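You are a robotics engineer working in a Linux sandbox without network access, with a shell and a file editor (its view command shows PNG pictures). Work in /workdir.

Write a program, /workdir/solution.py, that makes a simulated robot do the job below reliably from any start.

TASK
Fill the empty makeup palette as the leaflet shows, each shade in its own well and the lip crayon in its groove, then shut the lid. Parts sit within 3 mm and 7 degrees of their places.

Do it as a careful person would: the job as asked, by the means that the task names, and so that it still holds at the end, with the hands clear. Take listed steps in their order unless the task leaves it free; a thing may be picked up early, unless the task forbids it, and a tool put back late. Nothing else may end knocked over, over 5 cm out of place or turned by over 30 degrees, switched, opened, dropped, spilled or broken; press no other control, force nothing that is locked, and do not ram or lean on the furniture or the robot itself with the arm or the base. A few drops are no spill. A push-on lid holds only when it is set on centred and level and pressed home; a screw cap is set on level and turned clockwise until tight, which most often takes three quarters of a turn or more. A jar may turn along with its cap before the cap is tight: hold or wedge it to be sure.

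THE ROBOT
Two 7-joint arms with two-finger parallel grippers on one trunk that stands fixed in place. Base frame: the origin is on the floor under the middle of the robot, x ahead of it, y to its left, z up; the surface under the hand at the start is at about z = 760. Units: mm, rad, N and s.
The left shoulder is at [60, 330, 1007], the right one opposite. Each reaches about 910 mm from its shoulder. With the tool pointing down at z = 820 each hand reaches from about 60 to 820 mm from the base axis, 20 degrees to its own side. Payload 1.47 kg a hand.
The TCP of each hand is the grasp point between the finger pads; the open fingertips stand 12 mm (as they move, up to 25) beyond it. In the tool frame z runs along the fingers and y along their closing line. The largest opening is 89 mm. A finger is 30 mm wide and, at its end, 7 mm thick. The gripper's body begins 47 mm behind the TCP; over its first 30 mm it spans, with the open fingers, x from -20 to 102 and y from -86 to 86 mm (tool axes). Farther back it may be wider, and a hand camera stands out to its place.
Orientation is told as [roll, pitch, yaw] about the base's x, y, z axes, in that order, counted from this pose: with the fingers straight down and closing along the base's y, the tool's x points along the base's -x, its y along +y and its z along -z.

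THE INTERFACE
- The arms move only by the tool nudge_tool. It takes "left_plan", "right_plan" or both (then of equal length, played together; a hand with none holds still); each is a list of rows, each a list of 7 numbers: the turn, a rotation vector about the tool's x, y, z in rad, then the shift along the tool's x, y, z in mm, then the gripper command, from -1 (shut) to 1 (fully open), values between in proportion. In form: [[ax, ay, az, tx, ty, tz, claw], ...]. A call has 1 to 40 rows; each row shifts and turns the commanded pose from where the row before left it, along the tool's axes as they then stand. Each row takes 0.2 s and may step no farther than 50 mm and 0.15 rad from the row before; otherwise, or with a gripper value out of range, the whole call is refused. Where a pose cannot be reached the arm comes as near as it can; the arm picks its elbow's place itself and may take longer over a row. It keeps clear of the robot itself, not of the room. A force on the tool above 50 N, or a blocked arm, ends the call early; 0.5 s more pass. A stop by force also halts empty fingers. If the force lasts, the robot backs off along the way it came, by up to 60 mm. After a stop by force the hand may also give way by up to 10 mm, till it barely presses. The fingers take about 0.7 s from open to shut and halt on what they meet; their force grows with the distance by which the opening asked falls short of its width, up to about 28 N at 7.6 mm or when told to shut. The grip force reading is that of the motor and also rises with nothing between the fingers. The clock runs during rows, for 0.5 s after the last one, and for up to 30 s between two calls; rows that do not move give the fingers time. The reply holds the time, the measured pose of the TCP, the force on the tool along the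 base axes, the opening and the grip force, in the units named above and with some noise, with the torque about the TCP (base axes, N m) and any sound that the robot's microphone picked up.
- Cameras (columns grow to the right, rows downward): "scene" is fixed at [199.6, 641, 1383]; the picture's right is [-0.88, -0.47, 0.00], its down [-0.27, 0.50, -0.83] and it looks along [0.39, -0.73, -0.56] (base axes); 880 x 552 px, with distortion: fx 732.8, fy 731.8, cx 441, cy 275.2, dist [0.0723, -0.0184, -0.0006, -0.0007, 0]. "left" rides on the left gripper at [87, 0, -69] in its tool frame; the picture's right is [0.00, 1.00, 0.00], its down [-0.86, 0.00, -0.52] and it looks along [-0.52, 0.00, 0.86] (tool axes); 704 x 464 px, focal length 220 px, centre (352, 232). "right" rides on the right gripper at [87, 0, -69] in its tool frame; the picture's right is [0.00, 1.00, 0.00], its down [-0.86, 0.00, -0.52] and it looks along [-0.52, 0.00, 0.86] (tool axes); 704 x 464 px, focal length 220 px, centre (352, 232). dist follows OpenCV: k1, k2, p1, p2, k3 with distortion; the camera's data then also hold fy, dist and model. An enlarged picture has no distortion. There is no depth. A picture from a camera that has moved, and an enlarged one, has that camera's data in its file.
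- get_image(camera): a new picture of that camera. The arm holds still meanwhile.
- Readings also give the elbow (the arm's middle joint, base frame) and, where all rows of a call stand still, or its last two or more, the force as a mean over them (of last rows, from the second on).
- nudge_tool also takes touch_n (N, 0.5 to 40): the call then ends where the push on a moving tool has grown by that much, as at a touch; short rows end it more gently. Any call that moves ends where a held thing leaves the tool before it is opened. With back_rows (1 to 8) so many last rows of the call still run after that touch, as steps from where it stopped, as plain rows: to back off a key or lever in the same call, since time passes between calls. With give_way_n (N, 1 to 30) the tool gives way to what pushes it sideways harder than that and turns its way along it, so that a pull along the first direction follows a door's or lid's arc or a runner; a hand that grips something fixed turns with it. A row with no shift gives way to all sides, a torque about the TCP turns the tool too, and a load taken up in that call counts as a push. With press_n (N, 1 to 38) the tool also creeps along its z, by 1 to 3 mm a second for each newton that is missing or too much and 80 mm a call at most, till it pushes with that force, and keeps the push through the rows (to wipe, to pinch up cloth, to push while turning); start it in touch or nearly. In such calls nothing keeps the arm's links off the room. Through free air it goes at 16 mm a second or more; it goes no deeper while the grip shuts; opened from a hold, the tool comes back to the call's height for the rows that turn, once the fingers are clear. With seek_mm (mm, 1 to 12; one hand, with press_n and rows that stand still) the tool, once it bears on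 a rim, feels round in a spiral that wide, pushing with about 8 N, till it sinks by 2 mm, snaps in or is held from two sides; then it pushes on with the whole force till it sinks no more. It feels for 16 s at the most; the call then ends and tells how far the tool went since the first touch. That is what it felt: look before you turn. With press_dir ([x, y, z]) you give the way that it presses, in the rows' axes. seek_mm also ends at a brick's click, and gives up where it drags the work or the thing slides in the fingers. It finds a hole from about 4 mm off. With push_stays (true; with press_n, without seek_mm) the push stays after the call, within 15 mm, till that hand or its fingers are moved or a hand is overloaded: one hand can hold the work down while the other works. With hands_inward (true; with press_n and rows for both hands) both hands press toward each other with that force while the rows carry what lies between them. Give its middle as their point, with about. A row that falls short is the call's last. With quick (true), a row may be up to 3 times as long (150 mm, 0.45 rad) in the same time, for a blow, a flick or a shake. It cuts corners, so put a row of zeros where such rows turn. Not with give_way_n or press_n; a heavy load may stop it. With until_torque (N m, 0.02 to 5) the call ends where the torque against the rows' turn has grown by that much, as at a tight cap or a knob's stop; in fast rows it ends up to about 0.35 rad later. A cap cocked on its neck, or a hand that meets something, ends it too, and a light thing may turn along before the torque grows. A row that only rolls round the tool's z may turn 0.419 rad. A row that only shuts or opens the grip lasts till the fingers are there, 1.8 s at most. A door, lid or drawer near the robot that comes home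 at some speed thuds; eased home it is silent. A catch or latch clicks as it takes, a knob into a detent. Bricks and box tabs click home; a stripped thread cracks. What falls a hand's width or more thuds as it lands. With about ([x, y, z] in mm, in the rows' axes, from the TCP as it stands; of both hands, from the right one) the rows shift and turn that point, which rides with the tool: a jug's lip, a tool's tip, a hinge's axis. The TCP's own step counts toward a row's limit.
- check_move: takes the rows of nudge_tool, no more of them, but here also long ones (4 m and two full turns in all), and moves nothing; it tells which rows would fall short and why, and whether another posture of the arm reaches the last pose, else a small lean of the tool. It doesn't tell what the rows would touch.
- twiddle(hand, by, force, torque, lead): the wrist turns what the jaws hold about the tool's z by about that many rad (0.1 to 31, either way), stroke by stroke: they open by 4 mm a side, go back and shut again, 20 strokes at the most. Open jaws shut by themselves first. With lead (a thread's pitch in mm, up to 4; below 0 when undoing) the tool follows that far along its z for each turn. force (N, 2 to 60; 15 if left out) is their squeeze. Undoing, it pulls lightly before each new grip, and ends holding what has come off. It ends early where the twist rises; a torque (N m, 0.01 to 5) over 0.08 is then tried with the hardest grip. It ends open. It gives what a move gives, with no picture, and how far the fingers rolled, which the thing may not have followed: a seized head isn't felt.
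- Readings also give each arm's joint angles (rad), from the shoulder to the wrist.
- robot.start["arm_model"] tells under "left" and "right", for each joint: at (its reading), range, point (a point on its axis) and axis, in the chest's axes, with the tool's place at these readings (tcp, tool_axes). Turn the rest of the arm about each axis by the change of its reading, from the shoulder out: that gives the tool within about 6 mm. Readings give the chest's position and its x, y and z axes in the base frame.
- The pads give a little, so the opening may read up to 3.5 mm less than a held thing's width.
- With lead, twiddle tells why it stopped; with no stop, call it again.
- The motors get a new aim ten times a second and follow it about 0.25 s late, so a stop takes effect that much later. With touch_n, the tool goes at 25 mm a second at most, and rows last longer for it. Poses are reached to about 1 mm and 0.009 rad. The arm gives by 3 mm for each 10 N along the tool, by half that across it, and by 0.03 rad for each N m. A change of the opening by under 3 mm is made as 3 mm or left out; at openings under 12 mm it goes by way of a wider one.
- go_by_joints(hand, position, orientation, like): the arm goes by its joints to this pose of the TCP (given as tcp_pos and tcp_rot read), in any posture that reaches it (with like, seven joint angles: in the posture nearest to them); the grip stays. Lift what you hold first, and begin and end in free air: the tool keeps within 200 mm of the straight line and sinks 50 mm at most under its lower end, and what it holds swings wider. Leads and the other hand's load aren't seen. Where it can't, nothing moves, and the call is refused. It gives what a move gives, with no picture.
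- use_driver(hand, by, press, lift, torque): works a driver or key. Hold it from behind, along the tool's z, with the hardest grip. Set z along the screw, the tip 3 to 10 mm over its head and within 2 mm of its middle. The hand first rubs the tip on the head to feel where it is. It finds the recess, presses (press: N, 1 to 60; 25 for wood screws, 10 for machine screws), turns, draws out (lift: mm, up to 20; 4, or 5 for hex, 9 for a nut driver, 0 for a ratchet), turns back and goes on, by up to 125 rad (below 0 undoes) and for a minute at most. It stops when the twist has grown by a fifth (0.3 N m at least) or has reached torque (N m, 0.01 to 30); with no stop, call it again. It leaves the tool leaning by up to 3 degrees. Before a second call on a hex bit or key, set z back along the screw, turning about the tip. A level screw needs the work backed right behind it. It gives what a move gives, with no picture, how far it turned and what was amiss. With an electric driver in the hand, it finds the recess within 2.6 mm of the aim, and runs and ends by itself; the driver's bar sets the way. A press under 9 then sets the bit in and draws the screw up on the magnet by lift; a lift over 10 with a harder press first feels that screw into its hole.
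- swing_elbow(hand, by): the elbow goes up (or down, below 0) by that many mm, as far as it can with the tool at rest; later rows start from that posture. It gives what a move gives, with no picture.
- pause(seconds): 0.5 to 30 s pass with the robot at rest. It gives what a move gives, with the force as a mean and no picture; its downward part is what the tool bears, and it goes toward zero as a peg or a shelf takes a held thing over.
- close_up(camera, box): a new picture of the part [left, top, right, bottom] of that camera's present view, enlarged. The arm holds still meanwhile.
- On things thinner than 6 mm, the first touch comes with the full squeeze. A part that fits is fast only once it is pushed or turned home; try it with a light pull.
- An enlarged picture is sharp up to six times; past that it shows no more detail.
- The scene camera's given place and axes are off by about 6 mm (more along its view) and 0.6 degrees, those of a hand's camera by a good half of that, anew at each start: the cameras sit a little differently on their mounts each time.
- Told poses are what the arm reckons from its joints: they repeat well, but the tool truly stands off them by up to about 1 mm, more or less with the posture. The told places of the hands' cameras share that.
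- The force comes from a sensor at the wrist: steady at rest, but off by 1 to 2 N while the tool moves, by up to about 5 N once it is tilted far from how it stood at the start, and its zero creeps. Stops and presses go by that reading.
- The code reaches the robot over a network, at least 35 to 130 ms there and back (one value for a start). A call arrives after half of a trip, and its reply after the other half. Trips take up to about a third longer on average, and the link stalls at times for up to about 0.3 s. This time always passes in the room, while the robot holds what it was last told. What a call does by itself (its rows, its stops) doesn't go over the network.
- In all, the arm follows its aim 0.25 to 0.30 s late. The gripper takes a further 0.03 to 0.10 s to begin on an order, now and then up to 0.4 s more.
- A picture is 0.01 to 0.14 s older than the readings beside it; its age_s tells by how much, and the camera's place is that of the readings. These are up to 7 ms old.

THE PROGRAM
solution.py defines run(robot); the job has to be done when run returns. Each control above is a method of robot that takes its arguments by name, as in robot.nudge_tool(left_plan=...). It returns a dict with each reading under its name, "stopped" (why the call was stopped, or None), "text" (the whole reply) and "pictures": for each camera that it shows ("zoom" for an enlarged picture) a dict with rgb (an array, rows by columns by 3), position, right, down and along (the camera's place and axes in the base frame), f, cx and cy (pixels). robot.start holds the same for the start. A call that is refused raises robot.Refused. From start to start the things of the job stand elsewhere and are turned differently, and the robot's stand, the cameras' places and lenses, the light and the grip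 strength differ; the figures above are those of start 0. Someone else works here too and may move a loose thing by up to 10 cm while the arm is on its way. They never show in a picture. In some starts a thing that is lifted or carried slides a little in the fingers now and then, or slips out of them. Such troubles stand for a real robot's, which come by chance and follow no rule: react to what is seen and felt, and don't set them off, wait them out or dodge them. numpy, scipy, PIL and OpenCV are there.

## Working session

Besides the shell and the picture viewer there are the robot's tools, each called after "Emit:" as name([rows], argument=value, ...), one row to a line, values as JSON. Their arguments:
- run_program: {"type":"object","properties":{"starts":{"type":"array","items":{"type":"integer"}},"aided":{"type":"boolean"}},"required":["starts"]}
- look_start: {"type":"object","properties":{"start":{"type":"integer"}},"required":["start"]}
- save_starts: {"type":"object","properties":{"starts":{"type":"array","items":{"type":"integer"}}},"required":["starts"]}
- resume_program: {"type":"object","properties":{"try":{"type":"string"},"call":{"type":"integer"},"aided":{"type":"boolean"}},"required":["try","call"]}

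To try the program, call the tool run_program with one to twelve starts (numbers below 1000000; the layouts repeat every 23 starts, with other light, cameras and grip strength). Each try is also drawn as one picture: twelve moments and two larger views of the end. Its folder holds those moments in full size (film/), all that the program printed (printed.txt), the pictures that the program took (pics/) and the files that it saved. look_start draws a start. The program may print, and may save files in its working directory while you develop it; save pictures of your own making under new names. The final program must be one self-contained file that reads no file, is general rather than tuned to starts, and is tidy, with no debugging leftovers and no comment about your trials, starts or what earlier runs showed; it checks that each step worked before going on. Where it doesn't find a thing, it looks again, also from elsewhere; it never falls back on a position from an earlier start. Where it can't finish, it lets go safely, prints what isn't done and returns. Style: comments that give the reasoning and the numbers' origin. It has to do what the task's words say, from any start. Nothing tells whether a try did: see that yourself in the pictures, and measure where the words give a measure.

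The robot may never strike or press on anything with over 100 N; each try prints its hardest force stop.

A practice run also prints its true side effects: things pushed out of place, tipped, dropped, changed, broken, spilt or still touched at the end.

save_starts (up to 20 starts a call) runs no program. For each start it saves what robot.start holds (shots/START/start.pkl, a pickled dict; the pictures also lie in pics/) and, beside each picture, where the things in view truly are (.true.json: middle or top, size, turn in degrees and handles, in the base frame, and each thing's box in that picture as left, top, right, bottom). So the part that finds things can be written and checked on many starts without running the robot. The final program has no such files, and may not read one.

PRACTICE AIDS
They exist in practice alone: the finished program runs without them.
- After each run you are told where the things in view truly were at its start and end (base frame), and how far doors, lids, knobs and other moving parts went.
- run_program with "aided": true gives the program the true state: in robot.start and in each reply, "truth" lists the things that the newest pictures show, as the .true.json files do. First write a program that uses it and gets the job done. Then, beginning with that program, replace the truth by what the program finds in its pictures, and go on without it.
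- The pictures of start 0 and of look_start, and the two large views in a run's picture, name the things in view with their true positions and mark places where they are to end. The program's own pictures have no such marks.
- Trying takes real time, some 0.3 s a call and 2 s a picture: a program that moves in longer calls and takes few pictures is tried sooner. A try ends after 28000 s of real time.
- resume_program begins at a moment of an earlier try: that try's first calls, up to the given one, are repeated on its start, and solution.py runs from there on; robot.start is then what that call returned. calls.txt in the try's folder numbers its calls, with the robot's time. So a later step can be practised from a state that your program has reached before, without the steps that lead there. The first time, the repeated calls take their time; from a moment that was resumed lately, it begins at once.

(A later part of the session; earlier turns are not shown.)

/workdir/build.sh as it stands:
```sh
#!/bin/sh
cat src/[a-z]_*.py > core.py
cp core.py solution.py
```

```bash
cd /workdir && head -c 28000 src/h_job.py
```

```text
# ---------------------------------------------------------------------------------------------
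# The job
# ---------------------------------------------------------------------------------------------

IN_FINGERS = (1.0, 10, 5, 0.3, 0.02, 0.02)      # a held part can only slide and turn between the pads
IN_WELL = (3, 3, 0.5, 0.005, 0.005, 0.1)        # a seated one is level
NO_LID = -1.5   # fingers this far below a shut lid's top are halfway to the parts under it
EASY = 6.0      # a move that costs more is compared with going by way of a spot on the board
# The rows of a stir: out to a circle of radius 1, round it and back.
STIR = np.array([r * turn(i * np.pi / 8 * EZ)[:2, 0] for i, r in enumerate([0, 0.5, *[1] * 16, 0.5, 0, 0])])


def sits(kind, seat, pose):
    """Whether both ends of a part lie where they do on its well's floor. On the rim it is 6 mm higher."""
    ends = np.outer((-1, 1), EY) * HALF[kind][1] + LINE_Z * EZ
    return np.linalg.norm(apply(pose, ends) - apply(seat, ends), axis=1).max() < 2.4


class Job(Scene):
    def __init__(self, robot):
        super().__init__(robot)
        self.upset = False      # whether the last step went wrong
        self.handled = None     # the part that the last step was about
        self.why = None         # what last went wrong

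    def miss(self, part, near):
        """Forget where a part was, and search for it."""
        self.loose.remove(part)
        self.scan(near[:3, 3])

    def take(self, part, move):
        """Pick a part up. Gives False if it lies otherwise than planned for, and must be planned for anew."""
        arm, kind = self.arms[move.hand], part.kind
        self.handled, part.pose = part, move.source
        arm.opening = move.opening
        lookout = above_take(holding(kind, move.source, move.grip))
        self.go(arm, lookout)
        view = arm.look(part.pose[:3, 3], 1.8 if kind == "crayon" else 3.5)
        seen = fit_part(view, kind, part.pose, hiding=[self.deck(), *arm.fingers()])
        if self.recognise(part, seen):
            # Depth is the least sure. What lies neither in a well nor on top of something can't be above the board.
            sight, excess = part.pose[:3, 3] - view.eye, part.pose[2, 3] - BOARD - HALF[kind][2]
            if 0 < excess < 7 and not self.on_deck(part):
                part.pose = shifted(part.pose, -excess * sight / sight[2])
        elif self.look_at(part):    # the lid may hide it from the hand that is about to take it
            say("  hidden")
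            self.go(arm, lookout)
        else:
            say("  not there")
            self.miss(part, part.pose)
            return False
        say("  take", move.hand, part.pose[:3, 3], "change", *diff(move.source, part.pose), seen and seen.quality)
        return np.linalg.norm((part.pose - move.source)[:3, 3]) < 8 and self.pick_up(part, move)

    def pick_up(self, part, move):
        """Come down from just above a part, grip it and lift it. Gives False if there is no room for that."""
        arm, kind = self.arms[move.hand], part.kind
        tool = holding(kind, part.pose, move.grip)
        hover = above_take(tool)
        solids = self.solids(without=[part], margin=0.3)
        if np.isinf(approach_cost(arm.hand, tool, hover, arm.opening, solids)):
            return False
        arm.creep(shifted(tool, 0.35 * (hover - tool)[:3, 3]), 10)
        arm.creep(tool, 3, touch_n=5)
        if arm.pose[2, 3] - tool[2, 3] > 3:
            raise Trouble("the fingers met something on the way down")
        arm.open_to(0)
        if not arm.grips(kind):
            say("  width", arm.width)
            arm.open_to(move.opening)
            raise Trouble("the grip missed")
        arm.part, arm.held, arm.taken_at = part, inverse(tool) @ part.pose, arm.pose
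        # It is lifted straight up where there is room, so that it falls back onto its place if it slips.
        overhead = shifted(tool, TAKE_HOVER * EZ)
        if np.isfinite(approach_cost(arm.hand, tool, overhead, breadth(kind), solids)):
            hover = overhead
        if arm.creep(hover, 12):
            raise Trouble("the part slipped out")
        return True

    def measure_over_well(self, arm, well):
        """Measure the held part and the palette in one picture. Gives the palette's pose as the arm sees it."""
        kind, pose = arm.part.kind, arm.pose @ arm.held
        view = arm.look((pose[:3, 3] + seat_of(self.case, well)[:3, 3]) / 2, 1.9 if kind == "crayon" else 2.4)
        # Next to the pads its outline may lie in deep shade or in glare; then the rest has to do.
        seen = fit_part(view, kind, pose, IN_FINGERS) or fit_part(view, kind, pose, IN_FINGERS, arm.fingers())
        if seen is None:
            raise Trouble("the part doesn't show in the fingers")
        say("  held", *diff(pose, seen.pose), seen.quality)
        arm.part.absorb(seen)
        arm.held = inverse(arm.pose) @ seen.pose
        if self.allotted().get(well) is not arm.part:
            raise Trouble("seen close up, the pan is of another shade")
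        case = self.track_case(view, self.seated, arm.fingers())
        if case is None:
            raise Trouble("the palette isn't where it was")
        return case

    @staticmethod
    def sink(arm, seated, lowest):
        """Lower the tool toward the pose at which its part is seated, as far as `lowest`. Gives whether it went in."""
        # Each halt on the way down tells more about how far the arm stays behind its aim.
        for height, step in ((10, 8), (5, 3), (1.5, 2)):
            if arm.creep(shifted(seated, (WELL_DEPTH + height) * EZ), step):
                raise Trouble("the part slipped out")
        arm.creep(lowest, 1.2, touch_n=3)
        say("   in", (arm.pose - seated)[:3, 3], "drop", (lowest - seated)[2, 3])
        # The play is hardly more than the arm's own error, so a part often lands on the rim, where the tool
        # reads 4 to 5 mm high. Stirred there, it sinks till it is on the floor or the fingertips are on the deck.
        below = seated[2, 3] + 2
        for radius in (1.2, 2.2):
            if arm.pose[2, 3] > below and arm.grips(arm.part.kind):
                arm.press(3, radius * STIR)
                say("   stir", (arm.pose - seated)[:3, 3], arm.reading("force"))
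                below = max(below, lowest[2, 3] + 0.3)
        return arm.pose[2, 3] <= below or not arm.grips(arm.part.kind)

    def insert(self, arm, well, place):
        """Lower the held part into its well; `place` is its pose there in the palette's frame."""
        kind = arm.part.kind
        for _ in range(3):
            hover = above_set(self.case @ place @ inverse(arm.held))
            if kind == "crayon":    # it would hide its groove from the camera, so it waits a little beside it
                hover = min((shifted(hover, aside * self.case[:3, 0]) for aside in (-16, 16)),
                            key=lambda pose: strain(arm.hand, stance_of(arm.hand, pose))[0])
            self.go(arm, hover)
            arm.rest()
            seat = self.measure_over_well(arm, well) @ place
            tool = seat @ inverse(arm.held)
            lowest = lifted_clear(tool, kind, seat[2, 3] + WELL_DEPTH - HALF[kind][2])
            width = breadth(kind) + RELEASE_OPENING
            solids = self.solids(without=[arm.part], margin=0.3)
            if (lowest[2, 3] - tool[2, 3] > WELL_DEPTH - 0.5
                    or np.isinf(approach_cost(arm.hand, shifted(lowest, EZ), above_set(lowest), width, solids))):
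                raise Trouble("the part has slid too far in the fingers")
            if self.sink(arm, tool, lowest):
                return
            arm.creep(shifted(arm.pose, 12 * EZ), 6)
        raise Trouble("the part doesn't go into its well")

    @staticmethod
    def let_go(arm):
        part = arm.part
        part.pose = arm.pose @ arm.held
        arm.open_to(breadth(part.kind) + RELEASE_OPENING)
        arm.part = None
        arm.creep(shifted(arm.pose, SET_HOVER * EZ), 10)

    def check_seat(self, part, well):
        """Count a part as seated or as loose. Seen aslant, one that stands too high shows out of place."""
        self.handled, seen = part, None
        place = seat_of(self.case, well)[:3, 3]
        inward = 1 if place[1] < 0 else -1
        for x, y in ((-90, 0), (-70, 70)) if part.kind == "crayon" else ((20, 160), (-70, -90)):
            view = self.overlook(place, 3.6, (x, y * inward))
            case = self.track_case(view, {*self.seated, well})
            if case is None:
                continue
            seat = min(twins(part.kind, seat_of(case, well)), key=lambda twin: np.abs(twin - part.pose).sum())
            # Height and tilt are less surely seen than whether the whole outline fits at the floor's height.
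            for spread, least in ((IN_WELL, 2.55), (ANYHOW, WELL_SEEN)):
                seen = fit_part(view, part.kind, seat, spread, [self.deck()])
                say("  seat", well, *((*diff(seat, seen.pose), seen.quality) if seen else ()))
                if seen is not None and seen.quality > least and sits(part.kind, seat, seen.pose):
                    part.absorb(seen)
                    if well not in self.seated:
                        self.loose.remove(part)
                        self.seated[well] = part
                    return
        if case is None:
            raise Trouble("the palette isn't where it was")
        if self.seated.pop(well, None):
            self.loose.append(part)
        if seen is None:
            raise Trouble("the part doesn't show in its well")
        part.absorb(seen)

    def set_down(self, arm, tool):
        """Lower the held part by touch, and let it go."""
        self.go(arm, above_set(tool))
        for force in (4, 7):    # the force reading may jump as the arm sets off
            if arm.grips(arm.part.kind) and arm.pose[2, 3] - tool[2, 3] > 3:
                arm.creep(shifted(tool, -EZ), 2.5, touch_n=force)
        say("  down", (arm.pose - tool)[:3, 3], arm.reading("force"))
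        self.let_go(arm)

    def free_spots(self, part, bound_for):
        """Up to 40 different poses on bare board for a part. Roomy ones near its way and the robot come first."""
        view = self.overlook(self.case[:3, 3] - (80, 0, 14), 1.15, offset=(-20, 0), z=1000)
        points, room = bare_board(view, self.case)
        spots = []
        for row, column in np.argwhere(room[::5, ::5] > (13 if part.kind == "crayon" else 24)) * 5:
            for yaw in (0, np.pi / 4, np.pi / 2, -np.pi / 4) if part.kind == "crayon" else (0,):
                pose = level(*points[row, column, :2], BOARD + 7, yaw)
                line = apply(pose, np.outer(np.linspace(-1, 1, 7) * (HALF[part.kind][1] - HALF[part.kind][0]), EY))
                cells = np.clip(((line - points[0, 0])[:, :2] / 2).round().astype(int), 0, np.subtract(room.shape, 1))
                if room[tuple(cells.T)].min() > 13:
                    way = gap(pose, part.pose) + gap(pose, bound_for)
                    spots.append((way / 100 + (pose[0, 3] - self.case[0, 3] + abs(pose[1, 3]) / 2) / 50
                                  - min(room[row, column], 35) / 5, pose))
        chosen = []
        for _, pose in sorted(spots, key=lambda spot: spot[0]):
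            if len(chosen) < 40 and all(gap(pose, c) > 25 or abs(yaw_of(pose) - yaw_of(c)) > 0.1 for c in chosen):
                chosen.append(pose)
        return chosen

    def by_way_of_a_spot(self, part, well):
        """(whole cost, first move) of setting a part on the board, from where a hand can bring it to its well."""
        seat = seat_of(self.case, well)
        now = self.solids(without=[part])
        then = self.solids(without=[part, *filter(self.on_deck, self.loose)], lid=LID_OPEN)
        best = (np.inf, NO_MOVE)
        for tried, pose in enumerate(self.free_spots(part, seat)):
            if best[0] < 3 or (tried >= 10 and np.isfinite(best[0])):
                break
            second = best_move(part.kind, pose, seat, then)
            if second.cost < best[0]:
                first = best_move(part.kind, part.pose, pose, now)
                if first.cost + second.cost < best[0]:
                    best = (first.cost + second.cost, first)
        return best

    def set_aside(self, part, well, below=np.inf):
        """Move a part to a better spot on the board, if that can be done for less than a cost."""
        if part.tumbled:
            self.turn_over(part)
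            return True
        cost, move = self.by_way_of_a_spot(part, well)
        say("  by spot", cost, move.hand, None if move.target is None else move.target[:3, 3])
        if cost < below and self.take(part, move):
            self.set_down(self.arms[move.hand], move.target @ move.grip)
            if not self.look_at(part):
                raise Trouble("the part doesn't show where it was set down")
        return cost < below

    def drag(self, part):
        """Draw a part that no grip reaches toward free room, with shut fingers on its top. It may fall over."""
        points = apply(part.pose, part_points(part.kind))
        top = points[points[:, 2] > points[:, 2].max() - 2].mean(0)
        bodies = self.bodies(without=[part])
        ways = sorted((turn(i * np.pi / 4 * EZ) @ self.case[:3, 0] * 30 for i in range(8)),
                      key=lambda way: sum(1 / max(body.distances(points + way).min(), 1) for body in bodies))
        for way, lid in itertools.product(ways[:4], (LID_OPEN, LID_UPRIGHT)):
            _, hand, stances = fingertip_path(self.case, [top + 15 * EZ, top - 3 * EZ, top + way, top + way + 15 * EZ],
                                              self.solids(without=[part], lid=lid))
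            if hand is not None:
                break
        else:
            raise Trouble("a part can't be reached")
        say("  drag", top, way, hand, stances[1], np.degrees(lid))
        self.swing_lid(lid)
        arm, self.handled, self.upset = self.arms[hand], part, True
        arm.open_to(0)
        self.go(arm, poses_of(stances[0])[0])
        arm.move(stances[1], 2, touch_n=3)
        arm.press(3, np.linspace((0, 0), way[:2], 11))
        say("  dragged", arm.pose[:3, 3] - stances[2][:3], arm.reading("force"))
        arm.move(stances[3], 10)
        part.pose = shifted(part.pose, way)

    def place_to_roll(self, part, solids):
        """A pan's poses face up, on edge and face down on a spot where a hand can lean to both sides."""
        best = (np.inf, None)
        for tried, spot in enumerate(self.free_spots(part, part.pose)):
            if tried >= 6 and np.isfinite(best[0]):
                break
            for yaw in np.arange(8) * np.pi / 4:
                stages = [rolled(part.kind, spot @ level(0, 0, 0, yaw), quarters) for quarters in range(3)]
                cost = tried / 2
                for lower, higher in zip(stages, stages[1:]):
                    if cost < best[0]:
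                        cost += best_move(part.kind, higher, lower, solids, turning_grips).cost
                if cost < best[0]:
                    best = (cost, stages)
        if best[1] is None:
            raise Trouble("there is no room to turn a pan over")
        return best[1]

    def turn_over(self, part):
        """Turn a tumbled pan face up, a quarter turn at a time."""
        self.handled = part
        solids = self.solids(without=[part])
        stages = self.place_to_roll(part, solids)
        while stages:
            moves = [best_move(part.kind, part.pose, stage, solids, turning_grips) for stage in stages]
            left = np.argmin([move.cost + 25 * quarters for quarters, move in enumerate(moves)])
            move, stages = moves[left], stages[:left]
            if move is NO_MOVE:
                self.drag(part)
                return
            arm, part.pose = self.arms[move.hand], move.source
            say("  roll", left, move.cost, move.hand, stance_of(move.hand, move.source @ move.grip), stance_of(move.hand, move.target @ move.grip))
            arm.opening = move.opening
            self.go(arm, above_take(holding(part.kind, part.pose, move.grip)))
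            if not self.pick_up(part, move):
                raise Trouble("there is no room to take a tumbled pan")
            self.set_down(arm, move.target @ move.grip)
        if not self.look_at(part) and not self.survey(part):
            raise Trouble("the pan doesn't show where it was turned")

    def fill(self, well):
        """One step toward filling a well: bring its part there, or clear the way for that."""
        allotted = self.allotted()
        if well not in allotted:
            self.scan(near=self.case[:3, 3])
            if well not in self.allotted():
                raise Missing("its part isn't found")
            return
        part, seat = allotted[well], seat_of(self.case, well)
        say("well", well, part.pose[:3, 3], part.shade - self.shades[well], part.burnt, self.arms["left"].reply["time"], self.arms["right"].reply["time"])
        for w, other in allotted.items():
            if np.linalg.norm((other.pose - seat_of(self.case, w))[:3, 3]) < 4 and not other.tumbled:
                self.check_seat(other, w)
                if w in self.seated:
                    return
        self.handled = part
        others = {w: other for w, other in allotted.items() if w != well}
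        for w, other in others.items():
            if self.on_deck(other) and self.set_aside(other, w):
                return
        if not can_take(part, self.solids(without=[part], lid=LID_OPEN)):
            if can_take(part, self.solids(without=[part], lid=LID_UPRIGHT)):
                self.swing_lid(LID_UPRIGHT)     # it lies under the open lid
                blocker = well
            else:
                blocker = min(others, key=lambda w: gap(others[w].pose, part.pose), default=well)
            if gap(allotted[blocker].pose, part.pose) > 90 or not self.set_aside(allotted[blocker], blocker):
                self.drag(part)
            return
        self.swing_lid(LID_OPEN)
        move = best_move(part.kind, part.pose, seat, self.solids(without=[part]))
        say("  direct", move.cost, move.hand, move.opening)
        if move.cost > EASY and self.set_aside(part, well, below=move.cost - 2):
            return
        if move is NO_MOVE:
            raise Trouble("its part can't be brought to its well")
        arm, place = self.arms[move.hand], inverse(self.case) @ move.target
        if self.take(part, move):
            self.insert(arm, well, place)
            self.let_go(arm)
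            self.check_seat(part, well)

    def inspect(self):
        """Look at every filled well once more: a later part or a slip may have upset it."""
        parts = dict(self.seated)
        for well, part in parts.items():
            self.check_seat(part, well)
        for well, (part, _) in self.match(list(parts.values()), list(parts)).items():
            if part is not parts[well] and well in self.seated:
                say("  wrong shade in", well)
                self.loose.append(self.seated.pop(well))

    def push_lid(self, to):
        """Push the lid with shut fingers along its arc, as far toward this angle as it gives way."""
        _, hand, stances = lid_path(self.case, self.lid, to, self.solids(without=["lid"]))
        if hand is None:
            raise Trouble("the lid can't be reached")
        say("lid", hand, stances[0], stances[-1])
        arm = self.arms[hand]
        arm.open_to(0)
        self.go(arm, poses_of(stances[0])[0])
        arm.play(stances[1:], touch_n=6)    # the lid takes about 2 N
        reached = np.linalg.norm((stances - arm.aim)[:, :3], axis=1).argmin()
        say("  swung", reached, len(stances), arm.reading("force"))
        arm.move(stances[max(reached - 3, 0)], 10)
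        self.lid += (to - self.lid) * reached / (len(stances) - 1)

    def swing_lid(self, to):
        if abs(to - self.lid) > 0.1:
            self.push_lid(to)
            self.find_lid()
            if abs(to - self.lid) > 0.1:
                raise Trouble("the lid didn't follow the fingers")

    @staticmethod
    def press_lid(arm, shut, force):
        """Come down on the lid till it clicks or bears this force. `shut` is the stance on a shut lid.

        Gives the height over that: about 1 mm if the lid is shut, 6 on the catch, below 0 with no lid there.
        """
        arm.clicked, unloaded = False, np.array(arm.reading("force"))
        arm.move(shut, 2, touch_n=2.5)
        # Each 2 mm adds 3.5 N through the arm's give. A press by force would strike the lid as the catch
        # gives way; this one eases off.
        for _ in range(25):
            height = arm.pose[2, 3] - shut[2]
            say("  press", height, arm.reading("force"), arm.clicked)
            if arm.clicked or np.linalg.norm(arm.reading("force") - unloaded) > force or height < NO_LID:
                break
            arm.move(arm.aim - np.r_[2 * EZ, 0, 0, 0], 3)
        arm.move(shut + np.r_[16 * EZ, 0, 0, 0], 6)
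        return height

    def shut_lid(self):
        """Ease the lid over, press on its front edge until the catch takes, and feel whether it stays down."""
        if self.lid > LID_FALLS:
            self.push_lid(0.3)      # any farther, and the fingers would reach down to the parts
        if self.lid > LID_FALLS:
            raise Trouble("the lid doesn't give way")
        self.lid = 0.0
        spot = apply(self.case, (-CASE_HALF[0] + 8, 0, LID_THICKNESS))
        _, hand, stances = fingertip_path(self.case, [spot + 50 * EZ, spot], self.solids(without=["lid"]))
        if hand is None:
            raise Trouble("the lid can't be reached")
        say("lid press", hand, stances[1])
        arm = self.arms[hand]
        arm.open_to(0)
        self.go(arm, poses_of(stances[0])[0])
        self.press_lid(arm, stances[1], 43)     # a catch takes up to 35 N at the tab, which has more leverage
        height = self.press_lid(arm, stances[1], 3)
        arm.move(stances[0], 15)
        if height < NO_LID:
            self.lid = LID_OPEN
            raise Trouble("the lid hasn't come down")
        if height > 4.2:
            raise Trouble("the catch hasn't taken")

    def empty_hands(self):
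        """Put back what a hand still holds, and bring the hands up."""
        for arm in self.arms.values():
            if arm.part is not None and arm.grips(arm.part.kind):
                self.set_down(arm, arm.taken_at)
            elif arm.part is not None:
                arm.part.pose, arm.part = arm.pose @ arm.held, None
            if arm.pose[2, 3] < DECK + 30:
                arm.creep(shifted(arm.pose, SET_HOVER * EZ), 10)

    def recover(self):
        """After a step went wrong, look again at all that it may have changed."""
        self.empty_hands()
        if self.case is not None:
            self.find_case()
        if self.shades is not None and self.lid > LID_FALLS:
            self.find_lid()
        part = self.handled
        if part in self.loose:
            tumbled = part.tumbled
            part.pose = level(*part.pose[:2, 3], min(part.pose[2, 3], DECK + 7), yaw_of(part.pose))
            if not self.look_at(part) and not (tumbled and self.survey(part)):
                self.miss(part, part.pose)
        self.upset = False

    def persist(self, step, done=lambda: True, tries=4):
        """Repeat a step until it is done. Gives whether it is."""
        for _ in range(tries):
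            try:
                if self.upset:
                    self.recover()
                step()
                if done():
                    return True
            except (Trouble, self.robot.Refused) as trouble:
                say("TROUBLE", trouble)
                self.upset, self.why = True, trouble
                if isinstance(trouble, Missing):
                    break
        return False

    def run(self):
        """Do the job. Gives what is left undone, or None."""
        for step in (self.find_case, self.calibrate_cameras, self.read_leaflet, self.find_lid, self.find_parts):
            if not self.persist(step):
                return "the palette isn't filled and its lid isn't shut"
        say("case", self.case[:3, 3], np.degrees(yaw_of(self.case)), [a.mount[:3, 3] for a in self.arms.values()])
        for _ in range(2):
            for well in self.empty_wells():
                self.persist(lambda: well in self.seated or self.fill(well), lambda: well in self.seated, tries=8)
            if self.persist(self.inspect) and not self.empty_wells():
                return None if self.persist(self.shut_lid, tries=6) else "the lid isn't shut"
        return f"wells {self.empty_wells()} aren't filled, and the lid is left open"

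    def withdraw(self):
        self.empty_hands()
        for arm in self.arms.values():
            self.park(arm)


def run(robot):
    job = Job(robot)
    undone = job.run()
    if undone:
        print(f"Not done: {undone} (the last trouble: {job.why}).")
    job.upset = False
    if not job.persist(job.withdraw):
        print("Not done: the hands aren't withdrawn.")
```

```bash
cd /workdir && ./build.sh && cat x_drop.py >> solution.py && python3 -c "import ast;ast.parse(open('solution.py').read())" && tail -5 solution.py && cat src/z_dev.py | head -90
```

```text
        raise RuntimeError("harness time cap")
    return _overlook(self, *a, **k)


Scene.overlook = _capped


# ---- development only ----
LOG = []
_look, _fit_part, _fit_case, _search_pans, _run, _lid_angle = Arm.look, fit_part, fit_case, search_pans, run, lid_angle
_count = [0]


def diff(a, b):
    e = inverse(a) @ b
    return e[:3, 3], np.degrees(turn_vector(e[:3, :3]))


def news(reply, options):
    items = ["    stop: " + reply["stopped"][:110]] if reply["stopped"] and "touch_n" not in options else []
    return items + [f"    {line} {reply['time']}" for line in reply["text"].splitlines() if "heard" in line]


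def say(*items):
    if not items:
        return
    with open("say.txt", "a") as file:
        print(*(np.round(item, 2) if isinstance(item, (float, np.ndarray, np.floating)) else item for item in items), file=file)


def _dev_look(self, point, zoom):
    close_up, got = self.robot.close_up, {}

    class Spy:
        def close_up(_, **k):
            got.update(close_up(**k))
            return got
    robot, self.robot = self.robot, Spy()
    try:
        view = _look(self, point, zoom)
    finally:
        self.robot = robot
    view.info = dict(index=_count[0], hand=self.hand, mount=self.mount, tcp=self.pose, width=self.width, truth=got.get("truth"), time=self.reply["time"])
    _count[0] += 1
    return view


def _plain(solids):
    return [(s.pose, s.half, s.margin, s.cylinder) for s in solids]


def _caller():
    import sys
    return sys._getframe(2).f_code.co_name + "/" + sys._getframe(3).f_code.co_name


def fit_part(view, kind, rough, spread=ANYHOW, hiding=()):
    r = _fit_part(view, kind, rough, spread, hiding)
    LOG.append(dict(what="part", by=_caller(), view=getattr(view, "info", None), kind=kind, rough=rough, spread=spread, hiding=_plain(hiding),
                    result=r and (r.pose, r.quality, r.colours[0])))
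    return r


def fit_case(view, rough, filled=(), spread=LYING, reaches=(10, 7, 4, 2, 1.2), hiding=()):
    r = _fit_case(view, rough, filled, spread, reaches, hiding)
    LOG.append(dict(what="case", by=_caller(), view=getattr(view, "info", None), rough=rough, filled=list(filled), spread=spread, reaches=reaches,
                    hiding=_plain(hiding), result=r))
    return r


def search_pans(view, patches):
    r = _search_pans(view, patches)
    LOG.append(dict(what="search", by=_caller(), view=view.info, patches=patches, result=[(p.kind, p.pose, p.quality, p.colours[0]) for p in r]))
    return r


def lid_angle(view, case):
    r = _lid_angle(view, case)
    LOG.append(dict(what="lid", by=_caller(), view=view.info, case=case, result=r))
    return r


def run(robot):
    import pickle
    np.set_printoptions(suppress=True, precision=2, linewidth=200)
    Arm.look = _dev_look
    try:
        _run(robot)
    finally:
        pickle.dump(LOG, open("dump.pkl", "wb"))
```

Emit:
run_program(starts=[102,104,110,101], aided=true)

```text
start 102: the program crashed; ended at 3205 s after 2190 calls; force stops 0; side effects: none; picture: runs/064_start102/film.png
truly, at the start (base frame, mm): refill case middle [587.0, 30.0, 773.0], turned -90.0 degrees; eyeshadow refill middle [494.0, -21.0, 773.0], turned -92.0 degrees; eyeshadow refill middle [404.0, 59.0, 770.0], turned 89.0 degrees; eyeshadow refill middle [635.0, -163.0, 773.0], turned 124.0 degrees; eyeshadow refill middle [461.0, 228.0, 773.0], turned -169.0 degrees; eyeshadow refill middle [659.0, -239.0, 773.0], turned 74.0 degrees; eyeshadow refill middle [668.0, 201.0, 773.0], turned 13.0 degrees; eyeshadow refill middle [518.0, 284.0, 773.0], turned 27.0 degrees; eyeshadow refill middle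 [508.0, -229.0, 773.0], turned -61.0 degrees; blush refill middle [409.0, 222.0, 771.0], turned -76.0 degrees; blush refill middle [434.0, -138.0, 773.0], turned 124.0 degrees; lip crayon middle [457.0, 120.0, 773.0], turned 81.0 degrees; project board middle [552.0, 30.0, 765.0], turned -90.0 degrees; refill case lid middle [696.0, 30.0, 833.0], turned to 120.0 degrees (shut 0.0, open 120.0)
truly, at the end (base frame, mm): refill case middle [587.0, 30.0, 773.0], turned -90.0 degrees; eyeshadow refill middle [621.0, 118.0, 781.0], turned -90.0 degrees; eyeshadow refill middle [646.0, 89.0, 790.0], turned 64.0 degrees; eyeshadow refill middle [635.0, -163.0, 773.0], turned 124.0 degrees; eyeshadow refill middle [461.0, 228.0, 773.0], turned -169.0 degrees; eyeshadow refill middle [659.0, -239.0, 773.0], turned 74.0 degrees; eyeshadow refill middle [668.0, 201.0, 773.0], turned 13.0 degrees; eyeshadow refill middle [518.0, 284.0, 773.0], turned 27.0 degrees; eyeshadow refill middle [508.0, -229.0, 773.0], turned -61.0 degrees; blush refill middle [408.0, 222.0, 771.0], turned -76.0 degrees; blush refill middle [434.0, -138.0, 773.0], turned 124.0 degrees; lip crayon middle [457.0, 120.0, 773.0], turned 81.0 degrees; refill case lid middle [696.0, 30.0, 833.0], turned to 120.0 degrees (shut 0.0, open 120.0); palette leaflet middle [800.0, 105.0, 893.0], turned -90.0 degrees; project board middle [552.0, 30.0, 765.0], turned -90.0 degrees; bangle middle [583.0, 404.0, 765.0], turned -125.0 degrees
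truly, parts that move: refill case lid turns from 0 (shut) to 120 (open) degrees: 120 at the start, 120 to 120 on the way, 120 at the end; palette lid turns from 0 (shut) to 135 (open) degrees: -0 at the start, -0 to -0 on the way, -0 at the end; mirror light knob turns from 0 (shut) to 120 (open) degrees: 0 at the start, 0 to 0 on the way, 0 at the end; mirror head turns from 0 (shut) to 180 (open) degrees: 0 at the start, 0 to 0 on the way, 0 at the end
Traceback (most recent call last):
  File "solution.py", line 2257, in run
    _run(robot)
    ~~~~^^^^^^^
  File "solution.py", line 2169, in run
    undone = job.run()
  File "solution.py", line 2156, in run
    self.persist(lambda: well in self.seated or self.fill(well), lambda: well in self.seated, tries=8)
    ~~~~~~~~~~~~^^^^^^^^^^^^^^^^^^^^^^^^^^^^^^^^^^^^^^^^^^^^^^^^^^^^^^^^^^^^^^^^^^^^^^^^^^^^^^^^^^^^^^
  File "solution.py", line 2137, in persist
    self.recover()
    ~~~~~~~~~~~~^^
  File "solution.py", line 2128, in recover
    if not self.look_at(part) and not (tumbled and self.survey(part)):
           ~~~~~~~~~~~~^^^^^^
  File "solution.py", line 1584, in look_at
    view = self.overlook(part.pose[:3, 3], 3.3, offset)
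  File "solution.py", line 2306, in _capped
    raise RuntimeError("harness time cap")
RuntimeError: harness time cap

start 104: the program ran to its end; ended at 1354 s after 820 calls; force stops 0; side effects: none; picture: runs/064_start104/film.png
truly, at the start (base frame, mm): refill case middle [687.0, -70.0, 773.0], turned -90.0 degrees; eyeshadow refill middle [664.0, -257.0, 773.0], turned 127.0 degrees; eyeshadow refill middle [718.0, 145.0, 773.0], turned -127.0 degrees; eyeshadow refill middle [514.0, -163.0, 772.0], turned 35.0 degrees; eyeshadow refill middle [738.0, 221.0, 769.0], turned -55.0 degrees; eyeshadow refill middle [512.0, -222.0, 772.0], turned 16.0 degrees; eyeshadow refill middle [553.0, 36.0, 773.0], turned 55.0 degrees; eyeshadow refill middle [627.0, 149.0, 773.0], turned -118.0 degrees; eyeshadow refill middle [562.0, -295.0, 773.0], turned 147.0 degrees; blush refill middle [677.0, 203.0, 772.0], turned -5.0 degrees; blush refill middle [628.0, -360.0, 767.0], turned 5.0 degrees; lip crayon middle [578.0, -113.0, 773.0], turned 107.0 degrees; project board middle [652.0, -70.0, 765.0], turned -90.0 degrees; refill case lid middle [796.0, -70.0, 833.0], turned to 120.0 degrees (shut 0.0, open 120.0); bangle middle [725.0, 367.0, 765.0], turned -58.0 degrees
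truly, at the end (base frame, mm): refill case middle [687.0, -70.0, 773.0], turned -90.0 degrees; eyeshadow refill middle [723.0, 18.0, 781.0], turned 0.0 degrees; eyeshadow refill middle [723.0, -24.0, 781.0], turned -90.0 degrees; eyeshadow refill middle [722.0, -66.0, 781.0], turned 180.0 degrees; eyeshadow refill middle [723.0, -109.0, 781.0], turned -90.0 degrees; eyeshadow refill middle [677.0, 17.0, 781.0], turned 90.0 degrees; eyeshadow refill middle [677.0, -24.0, 781.0], turned 90.0 degrees; eyeshadow refill middle [677.0, -66.0, 781.0], turned -90.0 degrees; eyeshadow refill middle [677.0, -109.0, 781.0], turned 180.0 degrees; blush refill middle [722.0, -156.0, 781.0], turned -5.0 degrees; blush refill middle [677.0, -155.0, 781.0], turned 5.0 degrees; lip crayon middle [642.0, -45.0, 781.0], turned 90.0 degrees; bangle middle [725.0, 367.0, 765.0], turned -58.0 degrees
truly, parts that move: refill case lid turns from 0 (shut) to 120 (open) degrees: 120 at the start, -0 to 120 on the way, -0 at the end; mirror light knob turns from 0 (shut) to 120 (open) degrees: 0 at the start, 0 to 0 on the way, 0 at the end; mirror head turns from 0 (shut) to 180 (open) degrees: 0 at the start, 0 to 0 on the way, 0 at the end; palette lid turns from 0 (shut) to 135 (open) degrees: -0 at the start, -0 to -0 on the way, -0 at the end

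start 110: the program crashed; ended at 3202 s after 1989 calls; force stops 0; side effects: pal brown on the floor; picture: runs/064_start110/film.png
truly, at the start (base frame, mm): refill case middle [608.0, -108.0, 773.0], turned 89.0 degrees; eyeshadow refill middle [505.0, -254.0, 773.0], turned 18.0 degrees; eyeshadow refill middle [436.0, 0.0, 773.0], turned 167.0 degrees; eyeshadow refill middle [486.0, -361.0, 773.0], turned 180.0 degrees; eyeshadow refill middle [545.0, 83.0, 773.0], turned -173.0 degrees; eyeshadow refill middle [642.0, -269.0, 773.0], turned -90.0 degrees; eyeshadow refill middle [413.0, 60.0, 772.0], turned 133.0 degrees; eyeshadow refill middle [479.0, 136.0, 773.0], turned 131.0 degrees; eyeshadow refill middle [657.0, -402.0, 767.0], turned -41.0 degrees; blush refill middle [488.0, 64.0, 773.0], turned -132.0 degrees; blush refill middle [424.0, -110.0, 773.0], turned -178.0 degrees; lip crayon middle [422.0, -228.0, 773.0], turned -86.0 degrees; refill case lid middle [500.0, -106.0, 833.0], turned to 120.0 degrees (shut 0.0, open 120.0); project board middle [552.0, -101.0, 765.0], turned -90.0 degrees; bangle middle [629.0, 238.0, 765.0], turned -79.0 degrees; palette leaflet middle [800.0, -45.0, 893.0], turned -90.0 degrees
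truly, at the end (base frame, mm): refill case middle [609.0, -108.0, 773.0], turned 89.0 degrees; eyeshadow refill middle [572.0, -196.0, 781.0], turned 89.0 degrees; eyeshadow refill middle [573.0, -154.0, 781.0], turned 179.0 degrees; eyeshadow refill middle [357.0, -226.0, 7.0], turned -162.0 degrees; eyeshadow refill middle [545.0, 83.0, 773.0], turned -173.0 degrees; eyeshadow refill middle [642.0, -269.0, 773.0], turned -90.0 degrees; eyeshadow refill middle [413.0, 60.0, 772.0], turned 133.0 degrees; eyeshadow refill middle [479.0, 136.0, 773.0], turned 131.0 degrees; eyeshadow refill middle [657.0, -402.0, 767.0], turned -41.0 degrees; blush refill middle [488.0, 64.0, 773.0], turned -132.0 degrees; blush refill middle [425.0, -110.0, 773.0], turned -178.0 degrees; lip crayon middle [422.0, -229.0, 773.0], turned -86.0 degrees; refill case lid middle [500.0, -106.0, 833.0], turned to 120.0 degrees (shut 0.0, open 120.0); project board middle [553.0, -101.0, 765.0], turned -90.0 degrees; bangle middle [629.0, 238.0, 765.0], turned -79.0 degrees; palette leaflet middle [800.0, -45.0, 893.0], turned -90.0 degrees
truly, parts that move: refill case lid turns from 0 (shut) to 120 (open) degrees: 120 at the start, 84.3 to 120 on the way, 120 at the end; mirror light knob turns from 0 (shut) to 120 (open) degrees: 0 at the start, 0 to 0 on the way, 0 at the end; mirror head turns from 0 (shut) to 180 (open) degrees: 0 at the start, 0 to 0 on the way, 0 at the end; black hair clip arm turns from 0 (shut) to 24 (open) degrees: -0 at the start, -0 to -0 on the way, -0 at the end; palette lid turns from 0 (shut) to 135 (open) degrees: -0 at the start, -0 to -0 on the way, -0 at the end
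Traceback (most recent call last):
  File "solution.py", line 2257, in run
    _run(robot)
    ~~~~^^^^^^^
  File "solution.py", line 2169, in run
    undone = job.run()
  File "solution.py", line 2156, in run
    self.persist(lambda: well in self.seated or self.fill(well), lambda: well in self.seated, tries=8)
    ~~~~~~~~~~~~^^^^^^^^^^^^^^^^^^^^^^^^^^^^^^^^^^^^^^^^^^^^^^^^^^^^^^^^^^^^^^^^^^^^^^^^^^^^^^^^^^^^^^
  File "solution.py", line 2138, in persist
    step()
    ~~~~^^
  File "solution.py", line 2156, in <lambda>
    self.persist(lambda: well in self.seated or self.fill(well), lambda: well in self.seated, tries=8)
                                                ~~~~~~~~~^^^^^^
  File "solution.py", line 1994, in fill
    self.scan(near=self.case[:3, 3])
    ~~~~~~~~~^^^^^^^^^^^^^^^^^^^^^^^
  File "solution.py", line 1678, in scan
    self.search_tumbled(WELLS[well][0], patches)
    ~~~~~~~~~~~~~~~~~~~^^^^^^^^^^^^^^^^^^^^^^^^^
  File "solution.py", line 1638, in search_tumbled
    if self.survey(part):
       ~~~~~~~~~~~^^^^^^
  File "solution.py", line 1601, in survey
    views = [self.overlook(place, 3.3, offset) for offset in offsets]
             ~~~~~~~~~~~~~^^^^^^^^^^^^^^^^^^^^
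  File "solution.py", line 2306, in _capped
    raise RuntimeError("harness time cap")
RuntimeError: harness time cap

start 101: the program ran to its end; ended at 2015 s after 1180 calls; force stops 1, the hardest at 50 N; side effects: none; picture: runs/064_start101/film.png
truly, at the start (base frame, mm): refill case middle [637.0, 80.0, 773.0], turned -90.0 degrees; eyeshadow refill middle [548.0, -205.0, 770.0], turned 48.0 degrees; eyeshadow refill middle [494.0, 318.0, 773.0], turned -99.0 degrees; eyeshadow refill middle [584.0, -95.0, 773.0], turned -29.0 degrees; eyeshadow refill middle [518.0, 171.0, 773.0], turned -65.0 degrees; eyeshadow refill middle [620.0, 232.0, 773.0], turned 18.0 degrees; eyeshadow refill middle [719.0, 323.0, 773.0], turned -162.0 degrees; eyeshadow refill middle [464.0, 62.0, 772.0], turned 104.0 degrees; eyeshadow refill middle [694.0, -180.0, 773.0], turned 31.0 degrees; blush refill middle [462.0, 243.0, 772.0], turned 42.0 degrees; blush refill middle [462.0, -101.0, 772.0], turned 144.0 degrees; lip crayon middle [524.0, 43.0, 773.0], turned 77.0 degrees; project board middle [602.0, 80.0, 765.0], turned -90.0 degrees; refill case lid middle [746.0, 80.0, 833.0], turned to 120.0 degrees (shut 0.0, open 120.0)
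truly, at the end (base frame, mm): refill case middle [645.0, 80.0, 773.0], turned -88.0 degrees; eyeshadow refill middle [677.0, 170.0, 781.0], turned 2.0 degrees; eyeshadow refill middle [677.0, 128.0, 781.0], turned -178.0 degrees; eyeshadow refill middle [679.0, 86.0, 781.0], turned -88.0 degrees; eyeshadow refill middle [681.0, 44.0, 781.0], turned -178.0 degrees; eyeshadow refill middle [631.0, 167.0, 781.0], turned 2.0 degrees; eyeshadow refill middle [632.0, 125.0, 781.0], turned -178.0 degrees; eyeshadow refill middle [633.0, 84.0, 781.0], turned 92.0 degrees; eyeshadow refill middle [635.0, 42.0, 781.0], turned 2.0 degrees; blush refill middle [683.0, -4.0, 781.0], turned -126.0 degrees; blush refill middle [637.0, -5.0, 781.0], turned 150.0 degrees; lip crayon middle [597.0, 104.0, 781.0], turned 92.0 degrees; bangle middle [688.0, 516.0, 765.0], turned -69.0 degrees
truly, parts that move: refill case lid turns from 0 (shut) to 120 (open) degrees: 120 at the start, -0 to 120 on the way, -0 at the end; mirror light knob turns from 0 (shut) to 120 (open) degrees: 0 at the start, 0 to 0 on the way, 0 at the end; mirror head turns from 0 (shut) to 180 (open) degrees: 0 at the start, 0 to 0 on the way, 0 at the end
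```

```bash
cd /workdir && cat runs/064_start102/say.txt | cut -c1-220 | head -150
```

```text
  calibrated 0.88
  leaflet 0.96 [148.41 -76.14  41.99]
  lid seen 120.09 0.83
  round done {0: 0.03, 1: 0.1, 2: 0.11, 3: 0.04, 4: 0.32, 5: 0.08, 6: 0.13, 7: 0.24, 9: 0.08, 10: 0.0} 10
case [587.7  29.7 780. ] 0.11 [array([-1.12,  0.05,  6.81]), array([ 0.53,  0.98, -4.42])]
well 0 [495.09 -21.66 772.26] [0.07 0.  ] False 144.4 142.0
  direct 1.1 left 42.0
  take left [494.33 -20.84 773.  ] change [-0.78 -0.78  0.75] [-0.27  0.15  0.04] 3.0
DROP square False [604.4  98.  828.1] 0.0 156.0
TROUBLE dropped on purpose
  lid seen 120.32 0.79
well 0 [549.42  39.23 787.45] [ 0.07 -0.03] False 179.7 169.7
  direct 1.09 left 42.0
  take left [549.63  39.69 787.12] change [-0.45  0.24 -0.33] [ 0.4  -0.3   0.19] 3.0
  held [-0.05 -0.44  0.04] [ 0.55 -0.04  0.02] 2.69
   case [-0.93  0.76  0.23] [-0.02 -0.1   0.03]
   in [ 0.04 -0.31 -0.05] drop 0.0
   case [ 0.49 -1.62 -0.18] [0.13 0.09 0.09]
  seat 0 [-0.12 -0.11 -0.01] [-0.02  0.   -0.  ] 3.0
well 1 [405.52  58.41 768.82] [-0.18  0.09] True 202.0 205.2
  direct 1.77 left 42.0
  take left [405.12  59.34 769.5 ] change [-0.92 -0.22  0.76] [-0.31 -0.72 -0.48] 3.0
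DROP square True [564.9  71.6 841.3] 0.0 224.3
TROUBLE dropped on purpose
  lid seen 120.32 0.81
  round done {2: 0.11, 3: 0.04, 4: 0.31, 5: 0.08, 6: 0.13, 7: 0.25, 8: 0.16, 9: 0.08, 10: 0.0} 9
  likely square [([550.0, 63.0, 785.0], 0.92), ([577.0, 118.0, 779.0], 0.78), ([624.0, 77.0, 778.0], 0.76), ([653.0, 95.0, 798.0], 0.76), ([652.0, 95.0, 800.0], 0.75), ([652.0, 121.0, 799.0], 0.73), ([624.0, -10.0, 779.0
  tumbled 0.76 [548.84  64.17 786.92] 3.99
  top 176.01 [False, False]
well 1 [548.84  64.17 786.92] [0.04 0.02] False 345.1 348.1
  direct inf None None
  roll 1 19.37 right [548.57  49.61 809.82  -1.57   0.89  -0.01] [457.47  51.81 797.1   -1.57  -0.61   0.  ]
DROP square True [527.9  49.4 851.3] 0.0 384.8
TROUBLE dropped on purpose
  lid seen 120.09 0.8
  tumbled 0.79 [563.96  38.58 787.41] 176.48
  top 3.52 [False, True]
well 1 [563.96  38.58 787.41] [0.04 0.02] False 430.7 433.5
  direct 1.36 left 42.0
  take left [563.64  38.95 787.32] change [-0.44 -0.23 -0.07] [1.16 3.13 0.64] 3.0
DROP square True [621.   75.1 840.9] 0.0 458.1
TROUBLE dropped on purpose
  lid seen 120.09 0.77
  round done {2: 0.11, 3: 0.04, 4: 0.31, 5: 0.08, 6: 0.13, 7: 0.25, 8: 0.16, 9: 0.08, 10: 0.0} 9
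  likely square [([646.0, 89.0, 792.0], 0.88), ([578.0, 77.0, 778.0], 0.79), ([577.0, 77.0, 779.0], 0.79), ([577.0, 118.0, 780.0], 0.79), ([577.0, 118.0, 779.0], 0.78), ([624.0, -10.0, 778.0], 0.73), ([577.0, -10.0, 780.
  tumbled 0.73 [646.09  88.84 789.67] 168.71
  top 168.71 [False, False]
well 1 [646.09  88.84 789.67] [ 0.07 -0.01] False 594.9 598.3
TROUBLE a part can't be reached
  lid seen 120.32 0.8
  tumbled 0.72 [646.18  88.72 789.13] 10.81
  top 169.19 [False, False]
well 1 [646.18  88.72 789.13] [ 0.07 -0.01] False 645.6 649.0
TROUBLE a part can't be reached
  lid seen 120.32 0.79
  tumbled 0.69 [646.18  88.96 788.8 ] 168.85
  top 168.85 [False, False]
well 1 [646.18  88.96 788.8 ] [ 0.07 -0.01] False 703.6 707.0
TROUBLE a part can't be reached
  lid seen 120.55 0.81
  tumbled 0.73 [646.06  88.92 789.14] 10.15
  top 169.85 [False, False]
well 1 [646.06  88.92 789.14] [ 0.07 -0.01] False 765.1 768.5
TROUBLE a part can't be reached
  lid seen 120.09 0.8
  tumbled 0.74 [646.04  88.97 789.11] 10.43
  top 169.57 [False, False]
well 1 [646.04  88.97 789.11] [ 0.07 -0.01] False 836.6 840.0
TROUBLE a part can't be reached
  lid seen 119.86 0.79
  tumbled 0.73 [645.95  88.76 789.45] 167.82
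  top 167.82 [False, False]
well 2 [ 635.11 -163.79  771.95] [ 0.07 -0.08] False 916.5 919.9
TROUBLE a part can't be reached
  lid seen 120.55 0.81
  tumbled 0.74 [646.18  89.   789.14] 11.44
  top 168.56 [False, False]
well 2 [ 635.11 -163.79  771.95] [ 0.07 -0.08] False 1011.1 1014.5
TROUBLE a part can't be reached
  lid seen 120.32 0.78
  tumbled 0.72 [646.06  88.87 789.36] 170.14
  top 170.14 [False, False]
well 2 [ 635.11 -163.79  771.95] [ 0.07 -0.08] False 1106.2 1109.6
TROUBLE a part can't be reached
  lid seen 120.32 0.77
  tumbled 0.73 [646.33  88.7  788.97] 12.06
  top 167.94 [False, False]
well 2 [ 635.11 -163.79  771.95] [ 0.07 -0.08] False 1200.9 1204.3
TROUBLE a part can't be reached
  lid seen 120.32 0.8
  tumbled 0.73 [646.09  88.78 789.57] 12.37
  top 167.63 [False, False]
well 2 [ 635.11 -163.79  771.95] [ 0.07 -0.08] False 1296.3 1299.8
TROUBLE a part can't be reached
  lid seen 119.86 0.79
  tumbled 0.71 [646.15  88.63 788.98] 169.82
  top 169.82 [False, False]
well 2 [ 635.11 -163.79  771.95] [ 0.07 -0.08] False 1391.2 1394.6
TROUBLE a part can't be reached
  lid seen 119.86 0.82
  tumbled 0.72 [646.01  88.73 789.3 ] 10.7
  top 169.3 [False, False]
well 2 [ 635.11 -163.79  771.95] [ 0.07 -0.08] False 1491.5 1494.9
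TROUBLE a part can't be reached
  lid seen 120.32 0.79
  tumbled 0.72 [646.05  88.78 789.23] 168.99
  top 168.99 [False, False]
well 2 [ 635.11 -163.79  771.95] [ 0.07 -0.08] False 1593.1 1596.5
TROUBLE a part can't be reached
  lid seen 120.32 0.77
  tumbled 0.73 [646.31  88.52 789.51] 169.67
  top 169.67 [False, False]
well 3 [461.77 227.71 772.18] [ 0.03 -0.06] True 1694.1 1698.7
TROUBLE a part can't be reached
  lid seen 120.09 0.75
  tumbled 0.73 [646.25  88.7  789.59] 169.21
  top 169.21 [False, False]
well 3 [461.77 227.71 772.18] [ 0.03 -0.06] True 1793.7 1798.3
TROUBLE a part can't be reached
  lid seen 120.09 0.76
  tumbled 0.72 [646.12  88.76 789.34] 168.1
  top 168.1 [False, False]
well 3 [461.77 227.71 772.18] [ 0.03 -0.06] True 1893.0 1897.6
TROUBLE a part can't be reached
  lid seen 120.09 0.78
  tumbled 0.74 [646.07  88.71 789.57] 168.68
  top 168.68 [False, False]
well 3 [461.77 227.71 772.18] [ 0.03 -0.06] True 1993.1 1996.5
TROUBLE a part can't be reached
  lid seen 120.55 0.8
  tumbled 0.72 [646.23  88.86 789.16] 168.77
  top 168.77 [False, False]
well 3 [461.77 227.71 772.18] [ 0.03 -0.06] True 2091.2 2099.4
TROUBLE a part can't be reached
  lid seen 119.86 0.73
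  tumbled 0.74 [646.1   88.9  789.24] 167.83
  top 167.83 [False, False]
well 3 [461.77 227.71 772.18] [ 0.03 -0.06] True 2193.9 2202.2
TROUBLE a part can't be reached
  lid seen 120.32 0.76
  tumbled 0.72 [646.14  88.82 789.13] 11.32
  top 168.68 [False, False]
well 3 [461.77 227.71 772.18] [ 0.03 -0.06] True 2297.0 2305.2
TROUBLE a part can't be reached
  lid seen 120.09 0.79
  tumbled 0.73 [646.06  88.87 789.29] 168.92
  top 168.92 [False, False]
well 3 [461.77 227.71 772.18] [ 0.03 -0.06] True 2400.7 2408.8
TROUBLE a part can't be reached
  lid seen 120.09 0.78
```

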